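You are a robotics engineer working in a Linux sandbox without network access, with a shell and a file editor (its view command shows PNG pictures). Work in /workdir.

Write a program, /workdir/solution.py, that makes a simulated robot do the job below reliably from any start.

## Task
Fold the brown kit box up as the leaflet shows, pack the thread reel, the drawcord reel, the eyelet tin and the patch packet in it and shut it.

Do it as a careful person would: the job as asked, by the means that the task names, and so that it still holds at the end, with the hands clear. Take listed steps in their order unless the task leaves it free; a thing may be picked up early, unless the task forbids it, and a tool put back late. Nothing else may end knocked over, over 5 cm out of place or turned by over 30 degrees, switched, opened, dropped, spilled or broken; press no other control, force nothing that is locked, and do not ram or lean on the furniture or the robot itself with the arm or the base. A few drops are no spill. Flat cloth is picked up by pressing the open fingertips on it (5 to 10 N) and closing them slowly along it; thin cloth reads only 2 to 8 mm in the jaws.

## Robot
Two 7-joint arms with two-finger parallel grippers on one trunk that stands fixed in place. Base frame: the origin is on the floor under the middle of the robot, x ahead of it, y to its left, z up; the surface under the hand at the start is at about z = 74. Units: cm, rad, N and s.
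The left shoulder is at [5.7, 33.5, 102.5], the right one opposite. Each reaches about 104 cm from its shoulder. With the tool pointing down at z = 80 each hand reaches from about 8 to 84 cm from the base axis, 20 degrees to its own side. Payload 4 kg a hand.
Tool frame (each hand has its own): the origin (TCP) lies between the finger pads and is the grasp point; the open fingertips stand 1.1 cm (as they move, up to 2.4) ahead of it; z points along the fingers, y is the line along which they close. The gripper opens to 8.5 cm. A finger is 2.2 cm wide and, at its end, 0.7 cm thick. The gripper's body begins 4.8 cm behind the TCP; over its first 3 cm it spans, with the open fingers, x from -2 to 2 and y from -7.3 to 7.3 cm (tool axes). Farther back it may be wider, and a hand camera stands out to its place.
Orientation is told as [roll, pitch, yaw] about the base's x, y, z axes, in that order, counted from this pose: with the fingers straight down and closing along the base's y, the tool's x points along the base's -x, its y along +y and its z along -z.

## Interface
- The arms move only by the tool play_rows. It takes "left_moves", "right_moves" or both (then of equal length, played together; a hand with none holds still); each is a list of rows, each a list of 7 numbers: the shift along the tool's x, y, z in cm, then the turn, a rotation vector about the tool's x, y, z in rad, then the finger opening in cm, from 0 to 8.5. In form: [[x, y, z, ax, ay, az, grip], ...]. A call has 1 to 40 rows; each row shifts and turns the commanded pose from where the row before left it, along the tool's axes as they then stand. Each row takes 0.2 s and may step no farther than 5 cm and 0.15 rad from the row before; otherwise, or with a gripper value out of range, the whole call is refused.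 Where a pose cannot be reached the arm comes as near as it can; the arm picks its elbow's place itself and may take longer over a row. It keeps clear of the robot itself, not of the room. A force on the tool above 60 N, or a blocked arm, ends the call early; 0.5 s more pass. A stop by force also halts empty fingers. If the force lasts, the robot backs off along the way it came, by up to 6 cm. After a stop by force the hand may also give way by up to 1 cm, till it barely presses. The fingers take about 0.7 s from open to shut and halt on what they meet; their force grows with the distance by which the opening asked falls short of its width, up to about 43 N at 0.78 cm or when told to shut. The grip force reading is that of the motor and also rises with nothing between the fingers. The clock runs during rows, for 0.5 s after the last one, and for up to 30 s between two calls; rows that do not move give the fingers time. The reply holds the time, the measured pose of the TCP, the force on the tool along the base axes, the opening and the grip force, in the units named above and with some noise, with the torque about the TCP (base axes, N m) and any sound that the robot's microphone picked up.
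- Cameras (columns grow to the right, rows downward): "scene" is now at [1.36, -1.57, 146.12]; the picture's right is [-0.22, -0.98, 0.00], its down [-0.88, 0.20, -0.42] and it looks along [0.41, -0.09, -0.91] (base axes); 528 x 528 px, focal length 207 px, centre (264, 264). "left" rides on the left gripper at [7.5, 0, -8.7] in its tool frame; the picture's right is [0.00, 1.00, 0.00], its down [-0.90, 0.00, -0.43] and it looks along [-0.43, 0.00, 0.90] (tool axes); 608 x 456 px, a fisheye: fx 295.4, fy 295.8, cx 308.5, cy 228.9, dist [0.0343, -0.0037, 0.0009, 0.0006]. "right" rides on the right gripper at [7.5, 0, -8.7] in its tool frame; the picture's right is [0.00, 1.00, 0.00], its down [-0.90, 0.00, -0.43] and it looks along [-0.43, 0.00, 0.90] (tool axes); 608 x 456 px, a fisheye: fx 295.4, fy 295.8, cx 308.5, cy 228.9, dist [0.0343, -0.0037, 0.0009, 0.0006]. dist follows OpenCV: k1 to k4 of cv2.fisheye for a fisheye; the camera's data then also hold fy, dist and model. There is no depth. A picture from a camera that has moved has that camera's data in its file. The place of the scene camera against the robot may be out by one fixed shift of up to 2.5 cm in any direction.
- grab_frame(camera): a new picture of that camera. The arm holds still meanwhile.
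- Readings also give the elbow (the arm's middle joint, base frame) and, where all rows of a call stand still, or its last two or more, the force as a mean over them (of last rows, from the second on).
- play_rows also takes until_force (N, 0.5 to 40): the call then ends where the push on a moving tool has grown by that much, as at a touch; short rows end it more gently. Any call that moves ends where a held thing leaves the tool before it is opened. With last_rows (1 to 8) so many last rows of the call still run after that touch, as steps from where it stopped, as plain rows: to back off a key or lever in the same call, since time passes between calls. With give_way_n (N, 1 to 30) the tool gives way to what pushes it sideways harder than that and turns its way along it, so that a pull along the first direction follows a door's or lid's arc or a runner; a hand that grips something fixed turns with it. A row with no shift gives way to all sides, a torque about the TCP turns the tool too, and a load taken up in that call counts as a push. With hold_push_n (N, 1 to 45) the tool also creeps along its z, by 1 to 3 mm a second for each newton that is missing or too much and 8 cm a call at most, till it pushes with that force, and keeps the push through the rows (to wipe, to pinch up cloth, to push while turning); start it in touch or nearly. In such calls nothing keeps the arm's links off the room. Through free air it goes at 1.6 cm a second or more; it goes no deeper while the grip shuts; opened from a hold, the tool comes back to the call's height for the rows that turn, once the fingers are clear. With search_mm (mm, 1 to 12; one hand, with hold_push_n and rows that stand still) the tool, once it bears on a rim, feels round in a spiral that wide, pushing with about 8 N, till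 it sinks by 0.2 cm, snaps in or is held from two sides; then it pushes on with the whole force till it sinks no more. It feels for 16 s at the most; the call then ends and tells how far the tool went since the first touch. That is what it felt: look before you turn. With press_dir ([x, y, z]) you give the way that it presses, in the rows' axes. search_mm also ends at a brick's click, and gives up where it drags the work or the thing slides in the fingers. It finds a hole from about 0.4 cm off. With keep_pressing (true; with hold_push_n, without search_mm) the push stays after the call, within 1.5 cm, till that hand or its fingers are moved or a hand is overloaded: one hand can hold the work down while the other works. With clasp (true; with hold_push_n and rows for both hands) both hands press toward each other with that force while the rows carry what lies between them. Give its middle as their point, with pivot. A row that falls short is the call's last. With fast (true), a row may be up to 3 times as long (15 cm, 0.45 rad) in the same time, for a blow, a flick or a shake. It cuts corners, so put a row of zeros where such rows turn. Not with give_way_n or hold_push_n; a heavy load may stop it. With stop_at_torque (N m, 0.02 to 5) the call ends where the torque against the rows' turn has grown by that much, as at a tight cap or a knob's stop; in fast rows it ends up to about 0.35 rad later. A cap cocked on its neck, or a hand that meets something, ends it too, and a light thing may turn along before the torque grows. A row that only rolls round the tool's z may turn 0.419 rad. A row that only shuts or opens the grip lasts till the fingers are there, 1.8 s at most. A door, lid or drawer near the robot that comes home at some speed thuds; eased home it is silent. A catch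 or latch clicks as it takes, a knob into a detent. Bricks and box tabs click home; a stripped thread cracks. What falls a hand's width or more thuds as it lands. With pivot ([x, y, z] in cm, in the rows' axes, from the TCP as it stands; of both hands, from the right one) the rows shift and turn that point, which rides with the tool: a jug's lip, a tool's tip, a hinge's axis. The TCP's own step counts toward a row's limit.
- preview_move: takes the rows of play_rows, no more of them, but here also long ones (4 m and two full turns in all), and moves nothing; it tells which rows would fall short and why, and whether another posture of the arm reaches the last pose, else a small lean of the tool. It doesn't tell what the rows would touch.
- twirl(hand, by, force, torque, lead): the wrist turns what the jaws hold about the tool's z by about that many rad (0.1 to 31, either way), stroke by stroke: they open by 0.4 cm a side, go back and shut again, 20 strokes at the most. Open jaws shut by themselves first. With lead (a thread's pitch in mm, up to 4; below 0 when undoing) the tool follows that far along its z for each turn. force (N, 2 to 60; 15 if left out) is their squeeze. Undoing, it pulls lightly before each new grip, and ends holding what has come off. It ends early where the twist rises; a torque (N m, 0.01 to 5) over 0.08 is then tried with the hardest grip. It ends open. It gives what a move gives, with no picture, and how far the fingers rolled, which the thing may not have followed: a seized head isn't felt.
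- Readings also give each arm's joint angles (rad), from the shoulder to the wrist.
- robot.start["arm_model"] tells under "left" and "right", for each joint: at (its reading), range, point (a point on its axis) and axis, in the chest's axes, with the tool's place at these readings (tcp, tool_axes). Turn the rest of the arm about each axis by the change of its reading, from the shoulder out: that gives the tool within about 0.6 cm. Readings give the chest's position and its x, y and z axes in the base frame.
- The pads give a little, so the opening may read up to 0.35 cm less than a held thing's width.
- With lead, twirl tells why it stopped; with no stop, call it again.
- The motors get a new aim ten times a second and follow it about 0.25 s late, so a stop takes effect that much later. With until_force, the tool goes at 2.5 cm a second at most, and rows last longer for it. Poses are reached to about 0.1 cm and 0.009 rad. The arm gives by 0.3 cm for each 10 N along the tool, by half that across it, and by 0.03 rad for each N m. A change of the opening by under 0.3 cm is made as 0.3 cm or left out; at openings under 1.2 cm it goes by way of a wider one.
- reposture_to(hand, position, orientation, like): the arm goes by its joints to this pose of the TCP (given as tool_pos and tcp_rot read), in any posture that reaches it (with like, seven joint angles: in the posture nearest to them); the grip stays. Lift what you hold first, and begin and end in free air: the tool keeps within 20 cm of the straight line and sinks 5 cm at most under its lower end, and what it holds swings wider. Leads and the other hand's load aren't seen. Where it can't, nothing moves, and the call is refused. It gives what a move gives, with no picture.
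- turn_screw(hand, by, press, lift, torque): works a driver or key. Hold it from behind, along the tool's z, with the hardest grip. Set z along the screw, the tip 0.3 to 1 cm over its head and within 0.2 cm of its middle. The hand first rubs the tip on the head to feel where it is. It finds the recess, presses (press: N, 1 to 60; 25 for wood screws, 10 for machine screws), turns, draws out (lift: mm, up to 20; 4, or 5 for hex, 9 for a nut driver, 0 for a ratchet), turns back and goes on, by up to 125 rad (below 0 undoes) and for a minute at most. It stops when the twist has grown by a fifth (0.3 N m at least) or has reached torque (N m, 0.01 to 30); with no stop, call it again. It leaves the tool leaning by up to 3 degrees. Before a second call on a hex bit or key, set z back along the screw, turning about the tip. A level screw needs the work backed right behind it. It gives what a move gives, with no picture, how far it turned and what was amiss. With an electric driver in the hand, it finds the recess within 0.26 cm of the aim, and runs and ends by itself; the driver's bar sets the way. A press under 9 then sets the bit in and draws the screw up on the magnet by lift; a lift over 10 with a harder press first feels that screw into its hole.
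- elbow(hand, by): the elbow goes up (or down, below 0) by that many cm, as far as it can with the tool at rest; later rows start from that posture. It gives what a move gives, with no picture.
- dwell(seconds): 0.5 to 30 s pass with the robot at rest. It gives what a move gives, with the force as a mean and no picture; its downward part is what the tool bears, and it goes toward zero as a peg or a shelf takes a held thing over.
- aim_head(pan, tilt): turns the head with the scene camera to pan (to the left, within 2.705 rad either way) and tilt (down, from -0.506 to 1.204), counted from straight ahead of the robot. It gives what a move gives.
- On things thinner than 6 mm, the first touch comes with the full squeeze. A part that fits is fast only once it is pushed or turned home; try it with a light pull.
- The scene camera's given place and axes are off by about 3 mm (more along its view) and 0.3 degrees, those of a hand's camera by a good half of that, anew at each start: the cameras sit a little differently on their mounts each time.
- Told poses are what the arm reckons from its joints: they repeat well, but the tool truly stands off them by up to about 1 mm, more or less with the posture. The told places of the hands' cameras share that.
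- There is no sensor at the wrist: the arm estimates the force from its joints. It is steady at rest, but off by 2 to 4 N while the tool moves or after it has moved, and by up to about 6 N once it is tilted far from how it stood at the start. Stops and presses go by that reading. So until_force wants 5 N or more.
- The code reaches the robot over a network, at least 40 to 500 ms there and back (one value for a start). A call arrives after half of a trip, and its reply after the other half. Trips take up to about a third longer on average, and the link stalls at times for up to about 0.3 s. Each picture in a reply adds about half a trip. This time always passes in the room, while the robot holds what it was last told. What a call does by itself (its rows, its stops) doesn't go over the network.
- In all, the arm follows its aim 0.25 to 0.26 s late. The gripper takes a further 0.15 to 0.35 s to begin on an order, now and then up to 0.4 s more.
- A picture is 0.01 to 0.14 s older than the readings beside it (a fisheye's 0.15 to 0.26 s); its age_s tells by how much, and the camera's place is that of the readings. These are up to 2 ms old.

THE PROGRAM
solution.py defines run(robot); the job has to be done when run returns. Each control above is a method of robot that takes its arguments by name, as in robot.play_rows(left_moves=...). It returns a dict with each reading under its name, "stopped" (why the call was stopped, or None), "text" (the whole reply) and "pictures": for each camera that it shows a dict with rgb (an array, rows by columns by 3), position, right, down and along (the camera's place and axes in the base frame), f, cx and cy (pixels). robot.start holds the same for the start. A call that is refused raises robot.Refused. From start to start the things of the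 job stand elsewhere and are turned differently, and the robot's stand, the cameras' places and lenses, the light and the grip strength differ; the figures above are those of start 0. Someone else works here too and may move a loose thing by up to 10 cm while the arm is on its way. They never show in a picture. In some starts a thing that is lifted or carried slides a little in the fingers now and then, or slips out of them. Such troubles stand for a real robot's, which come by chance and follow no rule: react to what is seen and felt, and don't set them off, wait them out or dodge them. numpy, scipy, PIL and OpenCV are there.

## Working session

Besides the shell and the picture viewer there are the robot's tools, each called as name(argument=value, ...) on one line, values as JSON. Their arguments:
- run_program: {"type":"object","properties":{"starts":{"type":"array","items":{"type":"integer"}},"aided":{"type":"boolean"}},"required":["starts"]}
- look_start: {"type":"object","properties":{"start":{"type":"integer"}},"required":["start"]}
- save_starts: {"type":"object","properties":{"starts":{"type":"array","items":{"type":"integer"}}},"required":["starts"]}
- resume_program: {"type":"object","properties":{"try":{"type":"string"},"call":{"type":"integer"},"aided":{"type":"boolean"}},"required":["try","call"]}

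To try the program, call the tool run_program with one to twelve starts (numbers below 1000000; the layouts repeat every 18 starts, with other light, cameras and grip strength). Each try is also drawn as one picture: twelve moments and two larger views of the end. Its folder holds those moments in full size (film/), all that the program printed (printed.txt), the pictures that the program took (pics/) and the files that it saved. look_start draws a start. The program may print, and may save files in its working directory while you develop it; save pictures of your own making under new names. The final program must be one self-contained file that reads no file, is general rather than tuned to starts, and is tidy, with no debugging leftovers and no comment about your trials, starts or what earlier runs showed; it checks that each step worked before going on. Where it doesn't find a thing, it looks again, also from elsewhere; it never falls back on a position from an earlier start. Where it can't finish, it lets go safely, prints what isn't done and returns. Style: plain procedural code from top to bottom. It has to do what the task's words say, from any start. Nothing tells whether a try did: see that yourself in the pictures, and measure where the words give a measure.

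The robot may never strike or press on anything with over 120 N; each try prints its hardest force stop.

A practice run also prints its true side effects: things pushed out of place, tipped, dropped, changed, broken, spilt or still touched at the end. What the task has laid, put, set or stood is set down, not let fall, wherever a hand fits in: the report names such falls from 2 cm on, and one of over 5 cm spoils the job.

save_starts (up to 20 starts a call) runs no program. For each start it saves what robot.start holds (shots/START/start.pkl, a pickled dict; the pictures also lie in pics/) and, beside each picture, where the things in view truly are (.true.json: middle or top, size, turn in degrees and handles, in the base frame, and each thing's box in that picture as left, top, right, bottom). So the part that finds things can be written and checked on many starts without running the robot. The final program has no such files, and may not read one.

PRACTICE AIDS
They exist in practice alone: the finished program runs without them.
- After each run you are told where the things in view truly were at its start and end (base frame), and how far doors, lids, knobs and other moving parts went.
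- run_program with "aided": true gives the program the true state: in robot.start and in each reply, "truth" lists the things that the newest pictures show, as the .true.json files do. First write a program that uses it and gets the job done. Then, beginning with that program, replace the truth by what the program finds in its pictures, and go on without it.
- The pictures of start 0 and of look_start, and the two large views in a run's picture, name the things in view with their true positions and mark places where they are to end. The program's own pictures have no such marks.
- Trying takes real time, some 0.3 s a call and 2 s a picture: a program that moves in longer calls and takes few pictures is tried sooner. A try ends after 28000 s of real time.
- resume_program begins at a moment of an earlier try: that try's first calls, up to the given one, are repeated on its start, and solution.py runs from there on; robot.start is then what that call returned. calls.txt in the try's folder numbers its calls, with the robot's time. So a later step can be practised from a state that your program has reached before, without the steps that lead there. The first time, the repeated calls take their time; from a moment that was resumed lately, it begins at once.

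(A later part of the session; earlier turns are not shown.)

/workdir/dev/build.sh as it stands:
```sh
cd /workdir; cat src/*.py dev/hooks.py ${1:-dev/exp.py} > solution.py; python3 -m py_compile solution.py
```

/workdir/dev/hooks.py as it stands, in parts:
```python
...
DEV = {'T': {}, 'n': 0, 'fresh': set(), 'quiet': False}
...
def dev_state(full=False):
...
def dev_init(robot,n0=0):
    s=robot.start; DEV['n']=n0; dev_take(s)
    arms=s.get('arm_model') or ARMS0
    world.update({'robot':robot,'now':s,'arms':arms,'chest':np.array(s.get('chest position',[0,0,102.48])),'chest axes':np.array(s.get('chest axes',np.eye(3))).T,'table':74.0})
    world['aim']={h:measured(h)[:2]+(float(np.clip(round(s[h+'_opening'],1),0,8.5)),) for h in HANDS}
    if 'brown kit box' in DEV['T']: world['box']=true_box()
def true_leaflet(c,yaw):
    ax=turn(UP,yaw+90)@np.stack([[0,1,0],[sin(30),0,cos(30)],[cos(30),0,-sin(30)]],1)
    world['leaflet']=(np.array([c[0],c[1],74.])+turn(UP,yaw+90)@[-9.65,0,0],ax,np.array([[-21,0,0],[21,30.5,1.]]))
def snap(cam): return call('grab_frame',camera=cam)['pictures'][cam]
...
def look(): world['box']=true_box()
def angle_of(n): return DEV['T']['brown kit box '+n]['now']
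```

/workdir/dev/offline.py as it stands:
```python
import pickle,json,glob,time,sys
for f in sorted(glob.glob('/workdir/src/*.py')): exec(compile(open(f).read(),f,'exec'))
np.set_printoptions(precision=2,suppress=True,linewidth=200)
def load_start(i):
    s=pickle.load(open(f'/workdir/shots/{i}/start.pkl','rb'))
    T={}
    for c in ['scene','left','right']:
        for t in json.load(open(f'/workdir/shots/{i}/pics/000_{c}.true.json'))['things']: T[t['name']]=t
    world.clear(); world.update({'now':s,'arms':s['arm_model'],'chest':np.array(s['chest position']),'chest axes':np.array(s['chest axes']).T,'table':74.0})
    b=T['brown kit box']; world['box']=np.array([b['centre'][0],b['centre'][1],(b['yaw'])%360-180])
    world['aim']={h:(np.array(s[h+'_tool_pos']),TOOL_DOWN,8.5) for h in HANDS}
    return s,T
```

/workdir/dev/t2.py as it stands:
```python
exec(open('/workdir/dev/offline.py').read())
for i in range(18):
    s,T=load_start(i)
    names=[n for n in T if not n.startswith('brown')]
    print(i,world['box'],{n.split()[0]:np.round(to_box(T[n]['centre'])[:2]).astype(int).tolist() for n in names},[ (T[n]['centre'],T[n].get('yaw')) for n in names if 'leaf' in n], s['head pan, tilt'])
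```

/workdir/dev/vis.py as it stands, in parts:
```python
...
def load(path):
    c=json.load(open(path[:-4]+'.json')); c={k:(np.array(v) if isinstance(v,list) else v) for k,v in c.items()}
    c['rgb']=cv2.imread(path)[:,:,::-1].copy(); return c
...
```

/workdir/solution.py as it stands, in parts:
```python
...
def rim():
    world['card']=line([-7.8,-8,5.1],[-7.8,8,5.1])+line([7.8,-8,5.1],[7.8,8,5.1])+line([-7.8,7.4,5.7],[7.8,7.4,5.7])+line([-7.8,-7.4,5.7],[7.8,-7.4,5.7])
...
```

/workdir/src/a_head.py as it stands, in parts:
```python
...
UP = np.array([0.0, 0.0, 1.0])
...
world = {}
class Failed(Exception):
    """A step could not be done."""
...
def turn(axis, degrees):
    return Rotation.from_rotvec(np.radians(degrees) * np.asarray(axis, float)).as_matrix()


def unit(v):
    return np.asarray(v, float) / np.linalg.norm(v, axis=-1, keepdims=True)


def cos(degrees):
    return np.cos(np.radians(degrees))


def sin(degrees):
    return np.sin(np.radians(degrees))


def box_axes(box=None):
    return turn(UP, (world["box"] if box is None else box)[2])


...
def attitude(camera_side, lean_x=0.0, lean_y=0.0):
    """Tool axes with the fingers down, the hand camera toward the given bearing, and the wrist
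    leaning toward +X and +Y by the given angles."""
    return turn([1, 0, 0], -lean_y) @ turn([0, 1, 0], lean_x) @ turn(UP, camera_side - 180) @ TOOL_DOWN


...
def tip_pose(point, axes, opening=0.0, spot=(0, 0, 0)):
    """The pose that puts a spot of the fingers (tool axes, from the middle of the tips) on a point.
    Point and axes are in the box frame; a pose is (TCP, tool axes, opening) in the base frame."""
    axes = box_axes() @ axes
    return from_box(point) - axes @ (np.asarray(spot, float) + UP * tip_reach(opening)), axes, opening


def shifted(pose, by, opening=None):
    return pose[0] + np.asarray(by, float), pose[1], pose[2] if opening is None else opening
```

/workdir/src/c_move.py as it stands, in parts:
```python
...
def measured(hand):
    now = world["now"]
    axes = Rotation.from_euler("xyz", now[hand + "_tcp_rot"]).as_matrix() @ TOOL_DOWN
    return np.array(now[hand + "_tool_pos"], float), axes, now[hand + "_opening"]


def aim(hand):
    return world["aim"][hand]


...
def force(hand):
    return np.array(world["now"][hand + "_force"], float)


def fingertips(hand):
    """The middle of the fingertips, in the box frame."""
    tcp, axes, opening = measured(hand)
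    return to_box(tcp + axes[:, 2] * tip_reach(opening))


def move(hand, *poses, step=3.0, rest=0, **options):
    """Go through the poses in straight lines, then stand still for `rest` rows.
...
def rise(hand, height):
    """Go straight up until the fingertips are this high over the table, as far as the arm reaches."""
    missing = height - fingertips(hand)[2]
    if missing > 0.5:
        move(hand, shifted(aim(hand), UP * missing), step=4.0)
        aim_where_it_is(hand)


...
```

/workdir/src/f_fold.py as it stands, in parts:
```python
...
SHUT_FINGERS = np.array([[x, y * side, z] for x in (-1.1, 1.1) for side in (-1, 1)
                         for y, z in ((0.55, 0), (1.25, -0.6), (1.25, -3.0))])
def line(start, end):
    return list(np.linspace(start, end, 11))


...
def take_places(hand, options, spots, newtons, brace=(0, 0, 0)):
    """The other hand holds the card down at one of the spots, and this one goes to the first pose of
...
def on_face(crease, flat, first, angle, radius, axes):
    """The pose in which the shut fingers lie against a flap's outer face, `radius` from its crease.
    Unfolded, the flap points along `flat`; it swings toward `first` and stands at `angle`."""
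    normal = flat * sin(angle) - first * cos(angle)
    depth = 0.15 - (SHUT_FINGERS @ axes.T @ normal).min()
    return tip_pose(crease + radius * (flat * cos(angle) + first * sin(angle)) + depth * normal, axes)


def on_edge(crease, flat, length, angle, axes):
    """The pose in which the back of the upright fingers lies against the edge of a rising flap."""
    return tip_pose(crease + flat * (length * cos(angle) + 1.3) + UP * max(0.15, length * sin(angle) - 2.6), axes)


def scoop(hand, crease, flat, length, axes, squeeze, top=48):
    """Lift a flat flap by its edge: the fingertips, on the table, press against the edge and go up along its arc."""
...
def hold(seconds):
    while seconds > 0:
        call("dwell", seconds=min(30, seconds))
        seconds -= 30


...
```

```bash
cd /workdir && ls shots/2 shots/2/pics && python3 -c "
import json
d=json.load(open('shots/2/pics/000_scene.true.json'))
for t in (d if isinstance(d,list) else d.get('things',d)): print(json.dumps(t))
" ; ls runs/035_start2 runs/035_start2/pics runs/035_start2/film; tail -30 runs/035_start2/printed.txt
```

```text
shots/2:
pics
start.pkl

shots/2/pics:
000_left.json
000_left.png
000_left.true.json
000_right.json
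000_right.png
000_right.true.json
000_scene.json
000_scene.png
000_scene.true.json
{"name": "brown kit box", "centre": [44.1, -22.2, 74.1], "size": [15.3, 16.3, 0.3], "yaw": 178.0, "tilt": 0, "foot_top_z": [74.0, 74.3], "box": [309, 216, 352, 254]}
{"name": "thread reel", "centre": [36.9, 2.9, 75.6], "size": [3.0, 3.0, 3.2], "yaw": 80.0, "tilt": 0, "foot_top_z": [74.0, 77.2], "box": [262, 238, 270, 248]}
{"name": "brown kit box inside", "top": [44.1, -22.3, 74.3], "size": [12.6, 12.6], "yaw": 178.0}
{"name": "drawcord reel", "centre": [48.8, 15.1, 75.2], "size": [4.4, 4.4, 2.4], "yaw": 59.0, "tilt": 0, "foot_top_z": [74.0, 76.4], "box": [232, 209, 244, 221]}
{"name": "eyelet tin", "centre": [37.3, 10.6, 75.0], "size": [3.9, 3.9, 2.0], "yaw": -76.0, "tilt": 0, "foot_top_z": [74.0, 76.0], "box": [240, 235, 251, 247]}
{"name": "patch packet", "centre": [49.5, 2.9, 75.1], "size": [3.4, 5.0, 2.2], "yaw": -96.0, "tilt": 0, "foot_top_z": [74.0, 76.2], "box": [263, 209, 274, 223]}
{"name": "red long-sleeved top", "centre": [69.1, 29.3, 76.4], "corners": [[59.4, 23.4, 74.2], [76.9, 19.4, 74.2], [76.5, 34.0, 74.3], [64.6, 36.2, 75.3]], "top_z": 82.8, "own_corners": [[70.4, 38.9, 74.5], [77.9, 20.7, 74.3], [71.6, 25.0, 74.8], [63.6, 28.7, 74.3]], "lies_open": 0.2, "neck": [75.7, 31.7, 74.1], "box": [192, 154, 239, 195]}
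{"name": "brown kit box left side", "centre": [54.3, -22.4, 74.1], "moves": "turns", "axis": [-0.03, -1.0, 0.0], "pivot": [51.8, -22.4, 74.1], "now": -0.0, "shut_open": [90.0, 0.0], "box": [311, 206, 350, 220]}
{"name": "brown kit box left front ear", "centre": [54.6, -11.7, 74.1], "handles": [[53.6, -9.4, 74.1]], "moves": "turns", "axis": [1.0, -0.03, 0.0], "pivot": [54.6, -14.6, 74.1], "now": -0.0, "shut_open": [90.0, 0.0], "box": [297, 205, 312, 216]}
{"name": "brown kit box front wall", "centre": [44.4, -11.4, 74.1], "moves": "turns", "axis": [1.0, -0.03, 0.0], "pivot": [44.3, -14.0, 74.1], "now": -0.0, "shut_open": [90.0, 0.0], "box": [295, 214, 310, 250]}
{"name": "brown kit box inner wall", "centre": [44.6, -5.7, 74.1], "handles": [[44.6, -4.0, 74.1]], "moves": "turns", "axis": [1.0, -0.03, 0.0], "pivot": [44.5, -8.2, 74.1], "now": 0.0, "shut_open": [90.0, 0.0], "box": [281, 214, 296, 247]}
{"name": "brown kit box wall top", "centre": [44.5, -8.6, 74.1], "moves": "turns", "axis": [1.0, -0.03, 0.0], "pivot": [44.5, -8.9, 74.1], "now": -0.0, "shut_open": [90.0, 0.0], "box": [294, 215, 298, 247]}
{"name": "brown kit box left back ear", "centre": [54.0, -33.1, 74.1], "handles": [[53.0, -35.3, 74.1]], "moves": "turns", "axis": [-1.0, 0.03, 0.0], "pivot": [54.2, -30.3, 74.1], "now": 0.0, "shut_open": [90.0, 0.0], "box": [349, 210, 364, 221]}
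{"name": "brown kit box back wall", "centre": [43.8, -32.9, 74.1], "moves": "turns", "axis": [-1.0, 0.03, 0.0], "pivot": [43.9, -30.3, 74.1], "now": -0.0, "shut_open": [90.0, 0.0], "box": [350, 220, 365, 256]}
{"name": "brown kit box right side", "centre": [33.9, -21.9, 74.1], "moves": "turns", "axis": [0.03, 1.0, 0.0], "pivot": [36.5, -22.0, 74.1], "now": -0.0, "shut_open": [90.0, 0.0], "box": [309, 249, 351, 267]}
{"name": "brown kit box right front ear", "centre": [34.2, -11.2, 74.1], "handles": [[34.7, -8.9, 74.1]], "moves": "turns", "axis": [1.0, -0.03, 0.0], "pivot": [34.1, -14.1, 74.1], "now": -0.0, "shut_open": [90.0, 0.0], "box": [293, 248, 310, 261]}
runs/035_start2:
calls.txt
film
film.png
pics
printed.txt
solution.py

runs/035_start2/film:
00_242s.png
01_242s.png
02_254s.png
03_254s.png
04_268s.png
05_268s.png
06_284s.png
07_284s.png
08_304s.png
09_304s.png
10_312s.png
11_312s.png

runs/035_start2/pics:
137_left.json
137_left.png
#89  l[0.13 4.77 3.01] F[ 3. -9.  8.] w0.0 Rs=92 Ls=91 Rfe=90 Lfe=90 Rbe=93 Lbe=92 FW=87 WT=10 IW=127 box=[ 44.7 -22.7  74.1  -3.    0. ]
#90  l[-0.01  5.81  2.43] F[  2. -18.   1.] w0.0 Rfe=90 Lfe=90 FW=91 WT=18 IW=138 box=[ 44.8 -22.3  74.1  -2.    0. ]
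#91  l[-0.01  6.19  2.18] F[  2. -23.   8.] w0.0 WT=40 IW=130 box=[ 44.8 -21.9  74.1  -2.    0. ]
    [90.8, 39.7, 130.3] -0.4
#92  l[0.   6.39 1.71] F[  0. -13.  13.] w0.0 WT=54 IW=123
    [90.6, 53.8, 123.0] 0.6
#93  l[0.01 6.4  1.68] F[ -2. -10.  20.] w0.0 WT=57 IW=121
    [90.5, 56.7, 120.6] 0.9
#94  l[0.01 6.41 1.53] F[-3. -9. 24.] w0.0 FW=90 WT=70 IW=108
    [89.8, 69.6, 108.5] 0.7
#95  l[0.03 6.49 1.46] F[ -2. -15.  21.] w0.0
    [89.8, 69.6, 108.6] 0.6
#96  l[0.04 6.52 1.42] F[ -2. -18.  21.] w0.0
    [89.8, 69.5, 108.9] 0.1
#97  l[0.06 6.6  1.34] F[  0. -22.  20.] w0.0 IW=110
    [89.9, 69.9, 110.1] 0.5
#98  l[0.04 6.63 1.3 ] F[  1. -23.  17.] w0.0
    [89.9, 69.9, 110.1] -0.3
#99  l[0.04 6.64 1.29] F[ -2. -19.  24.] w0.0 WT=70
    [89.9, 70.5, 109.6] -0.2
#100  l[0.06 6.62 1.29] F[ -2. -14.  28.] w0.0 WT=71 IW=109
    [89.8, 71.3, 108.6] 0.9
#101  l[0.06 6.48 1.32] F[ -5. -10.  32.] w0.0 WT=73 IW=106
    [89.5, 73.0, 105.9] 0.8
#102 hold:433 dwell
#103  l[0.   6.41 1.84] F[-3. -4. -2.] w0.0 WT=64 IW=113
#104  l[0.18 5.75 2.22] F[ 1. -3.  1.] w0.0 FW=88 WT=55 IW=103
#105 rise:291 l[0.21 5.55 9.92] F[-2. -3.  0.] w0.0 Rfe=90 Lfe=89 FW=52 WT=39 IW=79
#106 snap:594 grab_frame [taken: ]
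 Rs=92 Ls=91 Rfe=90 Lfe=89 Rbe=93 Lbe=92 FW=52 WT=39 IW=79 BW=0 box=[ 44.8 -21.9  74.1  -2.    0. ]
```

View /workdir/dev/vb.png

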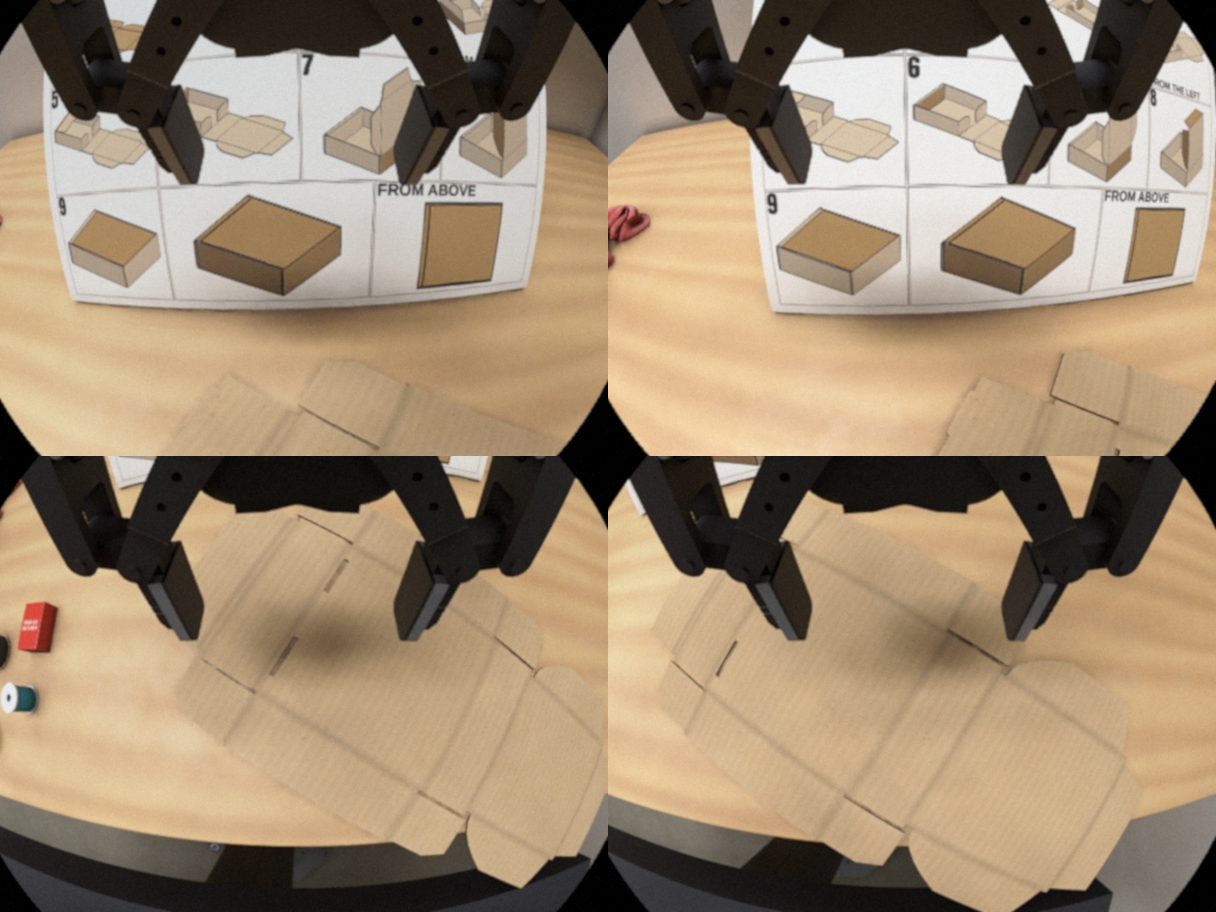

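View /workdir/dev/rect021.png

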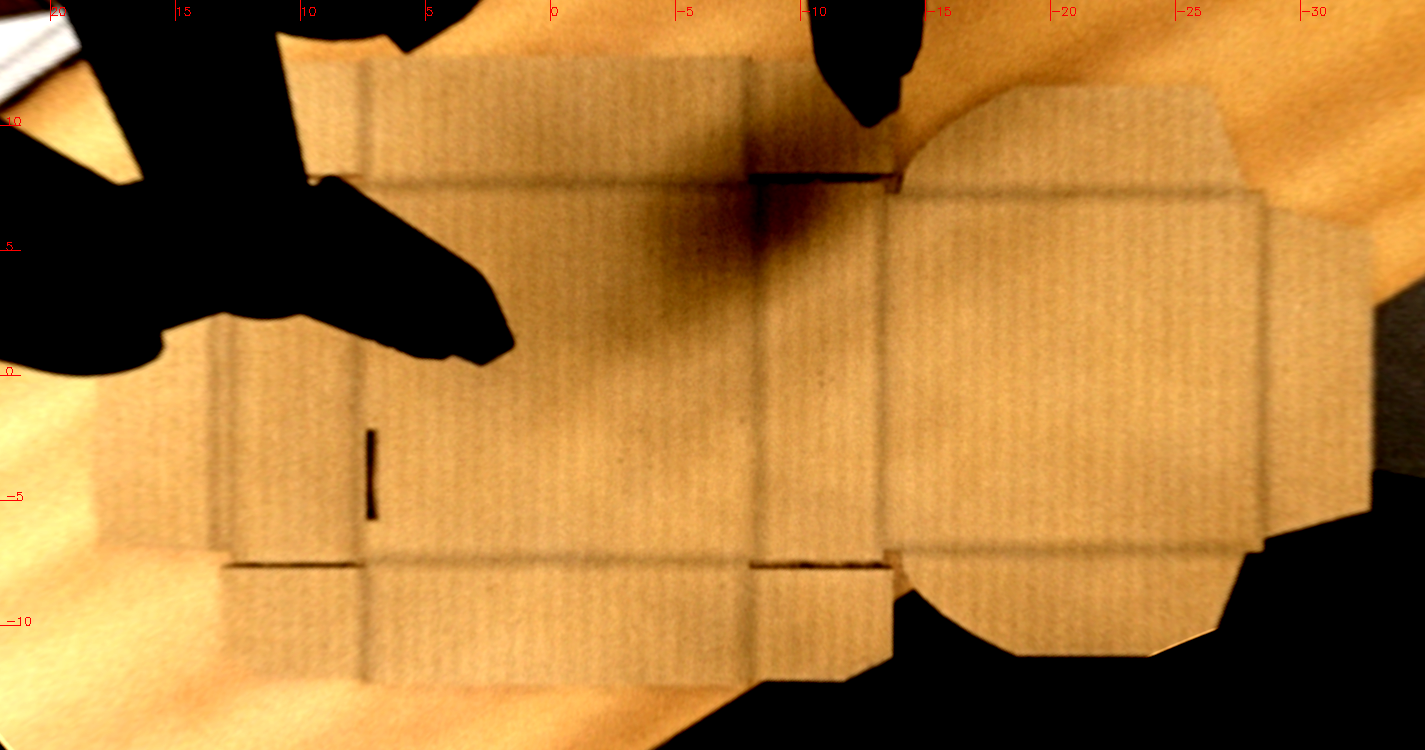

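```bash
cd /workdir && cat > dev/exp.py <<'EOF'
def tab():
    f,w,i=[angle_of(n) for n in ('front wall','wall top','inner wall')]
    return np.round([f,w,i,8.15+5.1*cos(f)+.7*cos(f+w)+5.15*cos(f+w+i),.15+5.1*sin(f)+.7*sin(f+w)+5.15*sin(f+w+i)],2)
def run(robot):
    dev_init(robot,80)
    true_leaflet([77,-20],-98); rim()
    hand, crease = "left", np.array([0, 8.15, 0.15])
    axes=attitude(0) if (box_axes().T@aim(hand)[1])[0,0]>0 else attitude(180)
    DEV['quiet']=True
    scoop(hand, crease + 5.2 * Y, Y, 5.35, axes, 1.2, 48)
    look()
    def rolled(angle, axes):
        hinge = crease + 5.1 * UP + 0.7 * (UP * cos(angle / 2) - Y * sin(angle / 2))
        return on_face(hinge, UP, -Y, angle, 3.3, turn(X, -np.interp(angle, [0, 60, 120, 175], [0, 20, 20, 0])) @ axes)
    move(hand, *[on_edge(crease, Y, 10.55, b, axes) for b in range(0,91,10)], *[rolled(a,axes) for a in range(15,151,15)], step=1.2, rest=2)
    DEV['quiet']=False
    s=np.sign(axes[1,1])
    move(hand, tip_pose([0,5.6,2.3],axes), step=0.5)
    d=(box_axes()@unit([0,1,-0.15]))@aim(hand)[1]
    move(hand, aim(hand), rest=10, hold_push_n=19, press_dir=d.tolist())
    look(); y0=fingertips(hand)[1]+1.3
    for dy,z,l in ((1.2,5.6,0),(0.8,4.9,0),(1.1,4.6,4),(1.1,4.0,5),(1.1,3.6,6),(1.0,3.3,6),(1.0,3.0,6.5),(0.9,2.7,6.5),(0.9,2.5,6.5),(0.8,2.3,6.5)):
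        move(hand, tip_pose([0,y0+dy,z],turn(X,l)@axes,0,(0,1.3*s,-3.95)), step=0.1, rest=3)
        print('   ',tab(), np.round(np.degrees(Rotation.from_matrix(measured(hand)[1]@aim(hand)[1].T).as_rotvec()[0]),1))
        if np.linalg.norm(force(hand))>52: break
    snap('left')
    hold(5); print(tab())
    move(hand, tip_pose([0,y0-1.3,2.2],axes), step=0.3, rest=4); print(tab())
    move(hand, tip_pose([0,4.5,2.4],axes), step=0.4, rest=4)
    rise(hand,10)
    snap('left'); print(dev_state(True))
EOF
sh dev/build.sh
```

```text
(no output)
```

resume_program(try="017_start2", call=80, aided=true)

```text
start 2: the program crashed; ended at 247 s after 0 calls; force stops 0; side effects: kit box is still touched; picture: runs/036_start2/film.png
truly, at the start (base frame, cm): brown kit box middle [44.1, -22.2, 74.1], turned 178.0 degrees; thread reel middle [36.9, 2.9, 75.6], turned 80.0 degrees; brown kit box inside top [44.1, -22.3, 74.3], turned 178.0 degrees; drawcord reel middle [48.8, 15.1, 75.2], turned 59.0 degrees; eyelet tin middle [37.3, 10.6, 75.0], turned -76.0 degrees; patch packet middle [49.5, 2.9, 75.1], turned -96.0 degrees; red long-sleeved top middle [69.1, 29.3, 76.4], its own corners (two of the hem, then the upper outer ends) [[70.4, 38.9, 74.5], [77.9, 20.7, 74.3], [71.6, 25.0, 74.8], [63.6, 28.7, 74.3]], the middle of its top edge [75.7, 31.7, 74.1], 20% lying open; brown kit box left side middle [54.3, -22.4, 74.1], turned to -0.0 degrees (shut 90.0, open 0.0); brown kit box left front ear middle [54.6, -11.7, 74.1], turned to -0.0 degrees (shut 90.0, open 0.0); brown kit box front wall middle [44.4, -11.4, 74.1], turned to -0.0 degrees (shut 90.0, open 0.0); brown kit box inner wall middle [44.6, -5.7, 74.1], turned to 0.0 degrees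 (shut 90.0, open 0.0); brown kit box wall top middle [44.5, -8.6, 74.1], turned to -0.0 degrees (shut 90.0, open 0.0); brown kit box left back ear middle [54.0, -33.1, 74.1], turned to 0.0 degrees (shut 90.0, open 0.0); brown kit box back wall middle [43.8, -32.9, 74.1], turned to -0.0 degrees (shut 90.0, open 0.0); brown kit box right side middle [33.9, -21.9, 74.1], turned to -0.0 degrees (shut 90.0, open 0.0); brown kit box right front ear middle [34.2, -11.2, 74.1], turned to -0.0 degrees (shut 90.0, open 0.0)
truly, at the end (base frame, cm): brown kit box middle [44.6, -22.5, 74.1], turned 177.0 degrees; thread reel middle [36.9, 2.9, 75.6], turned 80.0 degrees; brown kit box inside top [44.6, -22.7, 74.3], turned 177.0 degrees; drawcord reel middle [48.8, 15.1, 75.2], turned 59.0 degrees; eyelet tin middle [37.3, 10.6, 75.0], turned -76.0 degrees; patch packet middle [49.5, 2.9, 75.1], turned -96.0 degrees; brown kit box right back ear middle [39.5, -30.0, 76.6], turned to 93.0 degrees (shut 90.0, open 0.0); brown kit box left back ear middle [49.0, -30.5, 76.6], turned to 91.7 degrees (shut 90.0, open 0.0); brown kit box back wall middle [44.1, -33.3, 74.1], turned to 0.0 degrees (shut 90.0, open 0.0); brown kit box right side middle [37.1, -22.2, 76.7], turned to 91.9 degrees (shut 90.0, open 0.0); brown kit box left side middle [52.2, -22.9, 76.7], turned to 91.0 degrees (shut 90.0, open 0.0); brown kit box right front ear middle [40.3, -14.8, 76.6], turned to 95.5 degrees (shut 90.0, open 0.0); brown kit box left front ear middle [49.7, -15.2, 76.6], turned to 94.6 degrees (shut 90.0, open 0.0); brown kit box front wall middle [45.1, -11.8, 74.2], turned to 0.0 degrees (shut 90.0, open 0.0); brown kit box inner wall middle [45.4, -6.1, 74.2], turned to 0.0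 degrees (shut 90.0, open 0.0); brown kit box wall top middle [45.3, -8.9, 74.2], turned to 0.7 degrees (shut 90.0, open 0.0)
truly, parts that move: brown kit box left side turns from 90 (shut) to 0 (open) degrees: -0 at the start, -0 to 91 on the way, 91 at the end; brown kit box left front ear turns from 90 (shut) to 0 (open) degrees: -0 at the start, -0 to 94.6 on the way, 94.6 at the end; brown kit box front wall turns from 90 (shut) to 0 (open) degrees: -0 at the start, -0 to -0 on the way, 0 at the end; brown kit box inner wall turns from 90 (shut) to 0 (open) degrees: 0 at the start, 0 to 0 on the way, 0 at the end; brown kit box wall top turns from 90 (shut) to 0 (open) degrees: -0 at the start, -0 to 0.7 on the way, 0.7 at the end; brown kit box left back ear turns from 90 (shut) to 0 (open) degrees: 0 at the start, 0 to 91.7 on the way, 91.7 at the end; brown kit box back wall turns from 90 (shut) to 0 (open) degrees: -0 at the start, -0 to -0 on the way, 0 at the end; brown kit box right side turns from 90 (shut) to 0 (open) degrees: -0 at the start, -0 to 91.9 on the way, 91.9 at the end
Traceback (most recent call last):
  File "solution.py", line 603, in run
    true_leaflet([77,-20],-98); rim()
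                                ^^^
NameError: name 'rim' is not defined. Did you mean: 'aim'?
```

```bash
cd /workdir && cat >> dev/hooks.py <<'EOF'
def rim():
    world['card']=line([-7.8,-8,5.1],[-7.8,8,5.1])+line([7.8,-8,5.1],[7.8,8,5.1])+line([-7.8,7.4,5.7],[7.8,7.4,5.7])+line([-7.8,-7.4,5.7],[7.8,-7.4,5.7])
def tab():
    f,w,i=[angle_of(n) for n in ('front wall','wall top','inner wall')]
    return np.round([f,w,i,8.15+5.1*cos(f)+.7*cos(f+w)+5.15*cos(f+w+i),.15+5.1*sin(f)+.7*sin(f+w)+5.15*sin(f+w+i)],2)
EOF
sed -i '1,3d' dev/exp.py; sh dev/build.sh; head -3 dev/exp.py
```

```text
def run(robot):
    dev_init(robot,80)
    true_leaflet([77,-20],-98); rim()
```

resume_program(try="017_start2", call=80, aided=true)

```text
start 2: the program ran to its end; ended at 313 s after 26 calls; force stops 0; side effects: kit box is still touched; picture: runs/037_start2/film.png
truly, at the start (base frame, cm): brown kit box middle [44.1, -22.2, 74.1], turned 178.0 degrees; thread reel middle [36.9, 2.9, 75.6], turned 80.0 degrees; brown kit box inside top [44.1, -22.3, 74.3], turned 178.0 degrees; drawcord reel middle [48.8, 15.1, 75.2], turned 59.0 degrees; eyelet tin middle [37.3, 10.6, 75.0], turned -76.0 degrees; patch packet middle [49.5, 2.9, 75.1], turned -96.0 degrees; red long-sleeved top middle [69.1, 29.3, 76.4], its own corners (two of the hem, then the upper outer ends) [[70.4, 38.9, 74.5], [77.9, 20.7, 74.3], [71.6, 25.0, 74.8], [63.6, 28.7, 74.3]], the middle of its top edge [75.7, 31.7, 74.1], 20% lying open; brown kit box left side middle [54.3, -22.4, 74.1], turned to -0.0 degrees (shut 90.0, open 0.0); brown kit box left front ear middle [54.6, -11.7, 74.1], turned to -0.0 degrees (shut 90.0, open 0.0); brown kit box front wall middle [44.4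, -11.4, 74.1], turned to -0.0 degrees (shut 90.0, open 0.0); brown kit box inner wall middle [44.6, -5.7, 74.1], turned to 0.0 degrees (shut 90.0, open 0.0); brown kit box wall top middle [44.5, -8.6, 74.1], turned to -0.0 degrees (shut 90.0, open 0.0); brown kit box left back ear middle [54.0, -33.1, 74.1], turned to 0.0 degrees (shut 90.0, open 0.0); brown kit box back wall middle [43.8, -32.9, 74.1], turned to -0.0 degrees (shut 90.0, open 0.0); brown kit box right side middle [33.9, -21.9, 74.1], turned to -0.0 degrees (shut 90.0, open 0.0); brown kit box right front ear middle [34.2, -11.2, 74.1], turned to -0.0 degrees (shut 90.0, open 0.0)
truly, at the end (base frame, cm): brown kit box middle [44.8, -21.9, 74.1], turned 178.0 degrees; thread reel middle [36.9, 2.9, 75.6], turned 80.0 degrees; brown kit box inside top [44.8, -22.1, 74.3], turned 178.0 degrees; drawcord reel middle [48.8, 15.1, 75.2], turned 59.0 degrees; eyelet tin middle [37.3, 10.6, 75.0], turned -76.0 degrees; patch packet middle [49.5, 2.9, 75.1], turned -96.0 degrees; brown kit box right back ear middle [39.8, -29.4, 76.6], turned to 92.9 degrees (shut 90.0, open 0.0); brown kit box left back ear middle [49.3, -29.8, 76.6], turned to 91.7 degrees (shut 90.0, open 0.0); brown kit box wall top middle [45.1, -14.0, 79.2], turned to 92.5 degrees (shut 90.0, open 0.0); brown kit box back wall middle [44.5, -32.6, 74.2], turned to 0.4 degrees (shut 90.0, open 0.0); brown kit box right side middle [37.3, -21.6, 76.7], turned to 91.5 degrees (shut 90.0, open 0.0); brown kit box left side middle [52.4, -22.2, 76.7], turned to 91.5 degrees (shut 90.0, open 0.0); brown kit box inner wall middle [45.1, -14.4, 76.7], turned to 86.7 degrees (shut 90.0, open 0.0); brown kit box front wall middle [45.1, -13.7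, 76.7], turned to 89.5 degrees (shut 90.0, open 0.0); brown kit box lid middle [44.1, -42.8, 74.2], turned to -0.5 degrees (shut 90.0, open 0.0); brown kit box right lid wing middle [34.9, -42.8, 74.2], turned to 0.0 degrees (shut 90.0, open 0.0)
truly, parts that move: brown kit box left side turns from 90 (shut) to 0 (open) degrees: -0 at the start, -0 to 91.5 on the way, 91.5 at the end; brown kit box left front ear turns from 90 (shut) to 0 (open) degrees: -0 at the start, -0 to 94.6 on the way, 89.6 at the end; brown kit box front wall turns from 90 (shut) to 0 (open) degrees: -0 at the start, -0 to 90.8 on the way, 89.5 at the end; brown kit box inner wall turns from 90 (shut) to 0 (open) degrees: 0 at the start, 0 to 138.2 on the way, 86.7 at the end; brown kit box wall top turns from 90 (shut) to 0 (open) degrees: -0 at the start, -0.4 to 95 on the way, 92.5 at the end; brown kit box left back ear turns from 90 (shut) to 0 (open) degrees: 0 at the start, 0 to 91.7 on the way, 91.7 at the end; brown kit box back wall turns from 90 (shut) to 0 (open) degrees: -0 at the start, -0 to 0.4 on the way, 0.4 at the end; brown kit box right side turns from 90 (shut) to 0 (open) degrees: -0 at the start, -0 to 92 on the way, 91.5 at the end
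#89  l[0.13 4.77 3.01] F[ 3. -9.  8.] w0.0 Rs=92 Ls=91 Rfe=90 Lfe=90 Rbe=93 Lbe=92 FW=87 WT=10 IW=127 box=[ 44.7 -22.7  74.1  -3.    0. ]
#90  l[-0.01  5.81  2.43] F[  2. -18.   1.] w0.0 Rfe=90 Lfe=90 FW=91 WT=18 IW=138 box=[ 44.8 -22.3  74.1  -2.    0. ]
#91  l[-0.01  6.19  2.18] F[  2. -23.   8.] w0.0 WT=40 IW=130 box=[ 44.8 -21.9  74.1  -2.    0. ]
    [ 90.8  39.7 130.3   6.8   0.7] -0.4
#92  l[0.   6.39 1.71] F[  0. -13.  13.] w0.0 WT=54 IW=123
    [ 90.6   53.8  123.     7.29   0.51] 0.6
#93  l[0.   6.55 1.6 ] F[  1. -18.  16.] w0.0 WT=58 IW=121
    [ 90.6   58.4  121.     7.5    0.46] -0.2
#94  l[0.02 6.59 1.49] F[ -1. -17.  24.] w0.0 WT=61 IW=118
    [ 90.4   61.2  118.3    7.49   0.43] -0.3
#95  l[0.02 6.63 1.38] F[ -1. -18.  27.] w0.0 FW=90 WT=68 IW=112
    [ 90.    68.5  111.5    7.5    0.36] 0.1
#96  l[0.03 6.64 1.35] F[ -3. -15.  32.] w0.0 WT=71 IW=109
    [ 89.9   70.7  109.3    7.49   0.33] 0.3
#97  l[0.04 6.63 1.15] F[ -3. -17.  31.] w0.0 WT=87 IW=94 [heard: click, click] <<heard: click, click>>
    [89.5  86.8  93.7   7.5   0.14] 0.6
#98  l[0.06 6.64 1.06] F[ -2. -15.  35.] w0.0 WT=95 IW=86
    [89.5  94.9  85.6   7.5   0.05] 0.9
#99  l[0.07 6.64 1.05] F[ -3. -15.  38.] w0.0
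    [89.5  95.   85.4   7.49  0.04] 0.9
#100  l[0.07 6.64 1.05] F[ -4. -12.  42.] w0.0
    [89.5  95.   85.4   7.49  0.04] 1.0
#101 snap:594 grab_frame [taken: ]
#102 hold:433 dwell
[89.5  95.   85.3   7.48  0.04]
#103  l[0.02 6.52 1.76] F[-2. -6. -2.] w0.0 WT=94 IW=87
[89.5  93.6  86.6   7.47  0.06]
#104  l[0.2  5.83 2.15] F[ 1. -3.  2.] w0.0 WT=92
#105 rise:291 l[0.25 5.63 9.9 ] F[-0. -4.  2.] w0.0
#106 snap:594 grab_frame [taken: ]
 Rs=92 Ls=92 Rfe=90 Lfe=90 Rbe=93 Lbe=92 FW=90 WT=92 IW=87 BW=0 box=[ 44.8 -21.9  74.1  -2.    0. ]
```

```bash
cd /workdir
cp dev/exp.py dev/exp_lock037.py; tail -5 runs/037_start2/calls.txt; python3 dev/t2.py
```

```text
102 303.6 s dwell
103 308.0 s play_rows
104 310.1 s play_rows
105 312.0 s play_rows
106 312.4 s grab_frame
0 [ 46.1 -20.8  13. ] {'thread': [-4, 38], 'drawcord': [9, 45], 'eyelet': [-1, 46], 'patch': [7, 32], 'red': [31, 55]} [] [-0.222, 1.134]
1 [ 39.9 -17.3 -32. ] {'thread': [-22, 29], 'drawcord': [-21, 38], 'eyelet': [-31, 33], 'patch': [-15, 32], 'red': [-12, 65], 'leaflet': [22, 23]} [([70.8, -9.8, 87.3], -88.0)] [0.024, 0.925]
2 [ 44.1 -22.2  -2. ] {'thread': [-8, 25], 'drawcord': [3, 37], 'eyelet': [-8, 33], 'patch': [5, 25], 'red': [23, 52]} [] [0.094, 1.192]
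3 [ 37.9 -28.4  -9. ] {'thread': [-4, 38], 'drawcord': [-3, 45], 'eyelet': [-10, 44], 'patch': [3, 38], 'red': [16, 66], 'leaflet': [32, 18]} [([72.0, -15.2, 87.3], -80.0)] [-0.246, 1.201]
4 [ 63.2 -22.8  11. ] {'thread': [2, 36], 'drawcord': [16, 39], 'eyelet': [4, 42], 'patch': [14, 26]} [] [-0.187, 0.705]
5 [ 41.9 -15.2  -7. ] {'thread': [-14, 30], 'drawcord': [-7, 35], 'eyelet': [-20, 38], 'patch': [-4, 26], 'leaflet': [24, 7], 'red': [10, 56]} [([66.3, -11.4, 87.3], -94.0)] [-0.012, 1.114]
6 [ 39.3 -22.1   0. ] {'thread': [-7, 35], 'drawcord': [2, 45], 'eyelet': [-8, 45], 'patch': [0, 34], 'red': [20, 61], 'leaflet': [25, 12]} [([64.3, -10.6, 87.3], -84.0)] [-0.087, 1.145]
7 [ 40.2 -17.4   8. ] {'thread': [-5, 24], 'drawcord': [12, 32], 'eyelet': [-1, 37], 'patch': [7, 24], 'red': [31, 48]} [] [-0.072, 1.201]
8 [ 51.9 -11.1 -33. ] {'thread': [-25, 12], 'drawcord': [-19, 29], 'eyelet': [-30, 20], 'patch': [-15, 20]} [] [-0.017, 0.922]
9 [ 50.9 -29.4  15. ] {'thread': [-3, 27], 'drawcord': [6, 40], 'eyelet': [-3, 40], 'patch': [6, 26], 'red': [31, 47]} [] [-0.367, 1.063]
10 [ 45.2 -14.3  -5. ] {'thread': [-5, 23], 'drawcord': [4, 30], 'eyelet': [-7, 32], 'patch': [2, 23]} [] [-0.089, 1.049]
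11 [ 39.6 -17.3  18. ] {'thread': [2, 29], 'drawcord': [16, 36], 'eyelet': [6, 38], 'patch': [14, 26], 'leaflet': [30, -4]} [([69.3, -12.0, 87.3], -89.0)] [-0.089, 1.201]
12 [ 47.6 -18.8 -14. ] {'thread': [-19, 36], 'drawcord': [-11, 48], 'eyelet': [-18, 44], 'patch': [-5, 36], 'red': [6, 66]} [] [0.01, 0.977]
13 [ 42.  -17.5  18. ] {'thread': [6, 32], 'drawcord': [22, 34], 'eyelet': [12, 38], 'patch': [15, 28], 'leaflet': [34, -6]} [([76.1, -12.8, 87.3], -92.0)] [-0.002, 1.126]
14 [ 43.  -19.4 -27. ] {'thread': [-25, 25], 'drawcord': [-17, 40], 'eyelet': [-28, 33], 'patch': [-13, 31], 'red': [-8, 62]} [] [-0.148, 1.201]
15 [ 45.3 -21.2  13. ] {'thread': [-2, 29], 'drawcord': [10, 37], 'eyelet': [3, 42], 'patch': [12, 28]} [] [-0.054, 1.072]
16 [ 41.4 -27.1 -12. ] {'thread': [-12, 21], 'drawcord': [-1, 38], 'eyelet': [-16, 32], 'patch': [-2, 26], 'leaflet': [30, 8]} [([72.6, -25.5, 87.3], -77.0)] [-0.211, 1.096]
17 [ 46.8 -24.8 -21. ] {'thread': [-17, 34], 'drawcord': [-13, 46], 'eyelet': [-20, 42], 'patch': [-7, 38]} [] [-0.129, 0.976]
```

View /workdir/runs/037_start2/film.png

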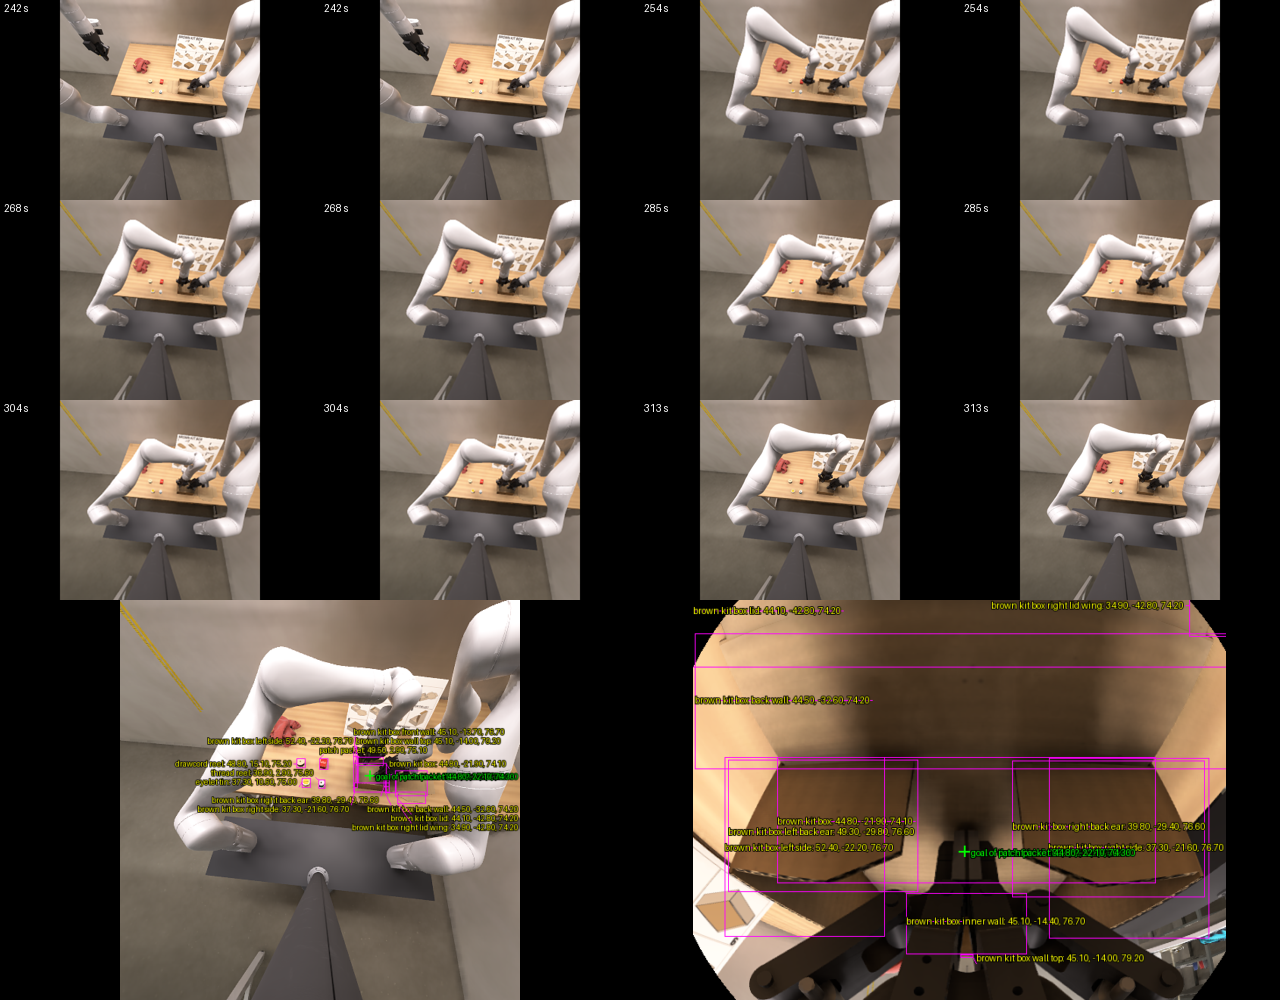

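```bash
cd /workdir && python3 - <<'EOF'
import json,glob,numpy as np
from collections import defaultdict
D=defaultdict(list)
for i in range(18):
    T={}
    for f in glob.glob(f'shots/{i}/pics/*.true.json'):
        d=json.load(open(f))
        for t in d: T[t['name']]=t
    b=T.get('brown kit box')
    if not b: continue
    yaw=np.radians(b['yaw']-180); R=np.array([[np.cos(yaw),-np.sin(yaw)],[np.sin(yaw),np.cos(yaw)]])
    for n,t in T.items():
        if 'pivot' in t:
            D[n].append([*((np.array(t['pivot'][:2])-b['centre'][:2])@R),*((np.array(t['centre'][:2])-b['centre'][:2])@R),*((np.array(t.get('handles',[t['centre']])[0][:2])-b['centre'][:2])@R)])
for n,v in D.items(): print(n,len(v),np.round(np.mean(v,0),2))
EOF
cat >> dev/hooks.py <<'EOF'
PIV={'front wall':(0,8.15),'back wall':(0,-8.15),'left side':(7.65,0),'right side':(-7.65,0),'lid':(0,-13.29),'lid flap':(0,-28.56),'left lid wing':(7.22,-20.75),'right lid wing':(-7.22,-20.75)}
def true_box():
    P=[(DEV['T']['brown kit box '+n]['pivot'],p) for n,p in PIV.items() if 'brown kit box '+n in DEV['fresh']]
    P=[p for p in P if p[0][2]<74.6]
    A=np.array([p[0][:2] for p in P]); B=np.array([p[1] for p in P],float)
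    if len(P)<2: print('look: too few',P); return world['box']
    a=A-A.mean(0); c=B-B.mean(0); yaw=np.degrees(np.arctan2((c[:,0]*a[:,1]-c[:,1]*a[:,0]).sum(),(a*c).sum()))
    R=turn(UP,yaw)[:2,:2]
    return np.array([*(A-B@R.T).mean(0),yaw])
EOF
```

```text
Traceback (most recent call last):
  File "<stdin>", line 8, in <module>
TypeError: string indices must be integers, not 'str'
```

```bash
cd /workdir && head -c 300 shots/0/pics/000_scene.true.json; echo; python3 - <<'EOF'
import json,glob,numpy as np
from collections import defaultdict
D=defaultdict(list)
for i in range(18):
    T={}
    for f in glob.glob(f'shots/{i}/pics/*.true.json'):
        d=json.load(open(f))
        for t in d['things']: T[t['name']]=t
    b=T.get('brown kit box')
    if not b: continue
    yaw=np.radians(b['yaw']-180); R=np.array([[np.cos(yaw),-np.sin(yaw)],[np.sin(yaw),np.cos(yaw)]])
    for n,t in T.items():
        if 'pivot' in t:
            D[n].append([*((np.array(t['pivot'][:2])-b['centre'][:2])@R),*((np.array(t['centre'][:2])-b['centre'][:2])@R),*((np.array(t.get('handles',[t['centre']])[0][:2])-b['centre'][:2])@R)])
for n,v in D.items(): print(n,len(v),np.round(np.mean(v,0),2))
EOF
```

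```text
{"time_s": 0.0, "things": [{"name": "brown kit box", "centre": [46.1, -20.8, 74.1], "size": [15.3, 16.3, 0.3], "yaw": -167.0, "tilt": 0, "foot_top_z": [74.0, 74.3], "box": [262, 207, 314, 250]}, {"name": "thread reel", "centre": [33.2, 15.7, 75.6], "size": [3.0, 3.0, 3.2], "yaw": 88.0, "tilt": 0, "f
brown kit box right side 17 [-7.630e+00 -1.000e-02 -1.022e+01 -1.000e-02 -1.022e+01 -1.000e-02]
brown kit box front wall 18 [-0.02  8.16 -0.02 10.73 -0.02 10.73]
brown kit box right front ear 11 [-10.26   7.82 -10.2   10.75  -9.76  13.01]
brown kit box wall top 16 [-0.02 13.25 -0.02 13.63 -0.02 13.63]
brown kit box inner wall 12 [-0.000e+00  1.395e+01 -1.000e-02  1.646e+01  0.000e+00  1.818e+01]
brown kit box left side 18 [7.650e+00 1.000e-02 1.021e+01 2.000e-02 1.021e+01 2.000e-02]
brown kit box back wall 18 [ 0.000e+00 -8.160e+00  1.000e-02 -1.074e+01  1.000e-02 -1.074e+01]
brown kit box right back ear 12 [-10.26  -7.82 -10.18 -10.69  -9.76 -12.86]
brown kit box left front ear 17 [10.26  7.83 10.18 10.77  9.16 13.03]
brown kit box left back ear 11 [ 10.28  -7.8   10.21 -10.66   9.22 -12.85]
brown kit box left lid wing 5 [  7.27 -20.92   9.23 -21.24  10.76 -22.42]
brown kit box lid 6 [ 2.000e-02 -1.328e+01  4.000e-02 -2.094e+01  4.000e-02 -2.094e+01]
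brown kit box right lid wing 1 [ -7.32 -20.85  -9.27 -21.16 -10.89 -22.34]
```

```bash
cd /workdir && sed -i "s/(7.22,-20.75)/(7.25,-20.92)/; s/(-7.22,-20.75)/(-7.25,-20.92)/" dev/hooks.py && cat > dev/exp.py <<'EOF'
def tipped(points, angle):
    hinge=np.array([0,-8.15,0.15])
    return (np.asarray(points,float)-hinge)@turn(X,angle).T+hinge
def tray_lines():
    return line([-7.8,-8,5.1],[-7.8,8,5.1])+line([7.8,-8,5.1],[7.8,8,5.1])+line([-7.8,7.8,5.4],[7.8,7.8,5.4])+line([-7.8,-7.8,5.0],[-2,-7.8,5.0])+line([7.8,-7.8,5.0],[2,-7.8,5.0])
def raise_back():
    hand='left'
    world['card']=[p for a in (0,30,60,93) for p in tipped(tray_lines(),a)]
    def at(angle,axes,press):
        normal=turn(X,angle)@Y
        depth=-press-(SHUT_FINGERS@axes.T@normal).min()
        return tip_pose(tipped([0,8.3,2.6],angle)+depth*normal,axes)
    choices=[attitude(side,0,l) for l in (35,45) for side in (0,180,90,270)]
    options=[[shifted(at(0,a,-2),10*UP),at(0,a,0),at(45,a,0),at(93,a,0)] for a in choices]
    axes=choices[take_places(hand,options,[(0,-11.8)],30)]
    snap('right'); look()
    move(hand,at(0,axes,-1.5)); move(hand,at(0,axes,0.5),step=0.5,rest=2)
    for a in (0,15,30,45,60,75): move(hand,*[at(b,axes,0.5) for b in (a+5,a+10,a+15)],step=1.5,rest=2)
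    move(hand,at(93,axes,0.5),step=1.5,rest=2)
    hold(8)
    move(hand,*[at(b,axes,0.5) for b in range(88,54,-5)],step=1.5,rest=2)
    move(hand,at(55,axes,-2),step=0.5,rest=2)
    world['card']=list(tipped(tray_lines(),50))
def fold_flat(name, creases, flat, length, overbend, spots, seconds=6, squeezes=(1.3,1.6)):
    hand='right'
    sides=(90,270) if abs(flat[0])>0.5 else (0,180)
    choices=[(np.array([*c,0.15]),attitude(side)) for c in creases for side in sides]
    r=length-1.2
    options=[[shifted(on_edge(c,flat,length,0,a),12*UP),on_edge(c,flat,length,0,a),on_face(c,flat,UP,overbend,r,a)] for c,a in choices]
    crease,axes=choices[take_places(hand,options,spots,40,flat)]
    for squeeze in squeezes:
        snap(hand); look()
        scoop(hand,crease,flat,length,axes,squeeze,54)
        if angle_of(name)>8: break
    else: raise Failed('no lift')
    move(hand,*[on_edge(crease,flat,length,a,axes) for a in range(0,90,10)],*[on_face(crease,flat,UP,a,r,axes) for a in np.linspace(90,overbend,9)],step=1.0,rest=2)
    hold(seconds)
    move(hand,*[on_face(crease,flat,UP,a,r,axes) for a in np.linspace(overbend,60,7)],step=1.5)
def run(robot):
    dev_init(robot,106)
    true_leaflet([77,-20],-98); rim()
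    raise_back()
    fold_flat('right lid wing',[(-7.25,y) for y in (-23,-25)],-X,4.1,150,[(x,y) for y in (-20,-18,-22) for x in (0,2,4)])
    world['card']+=line([-7.3,-16,4.1],[-7.3,-27,4.1])
    fold_flat('left lid wing',[(7.25,y) for y in (-23,-25)],X,4.1,150,[(-x,y) for y in (-20,-18,-22) for x in (0,2,4)])
    world['card']+=line([7.3,-16,4.1],[7.3,-27,4.1])
    fold_flat('lid flap',[(x,-28.56) for x in (0,)],-Y,4.24,165,[(0,y) for y in (-20,-18,-22)])
    rise('right',12); snap('right'); print(dev_state(True))
EOF
sh dev/build.sh
```

```text
(no output)
```

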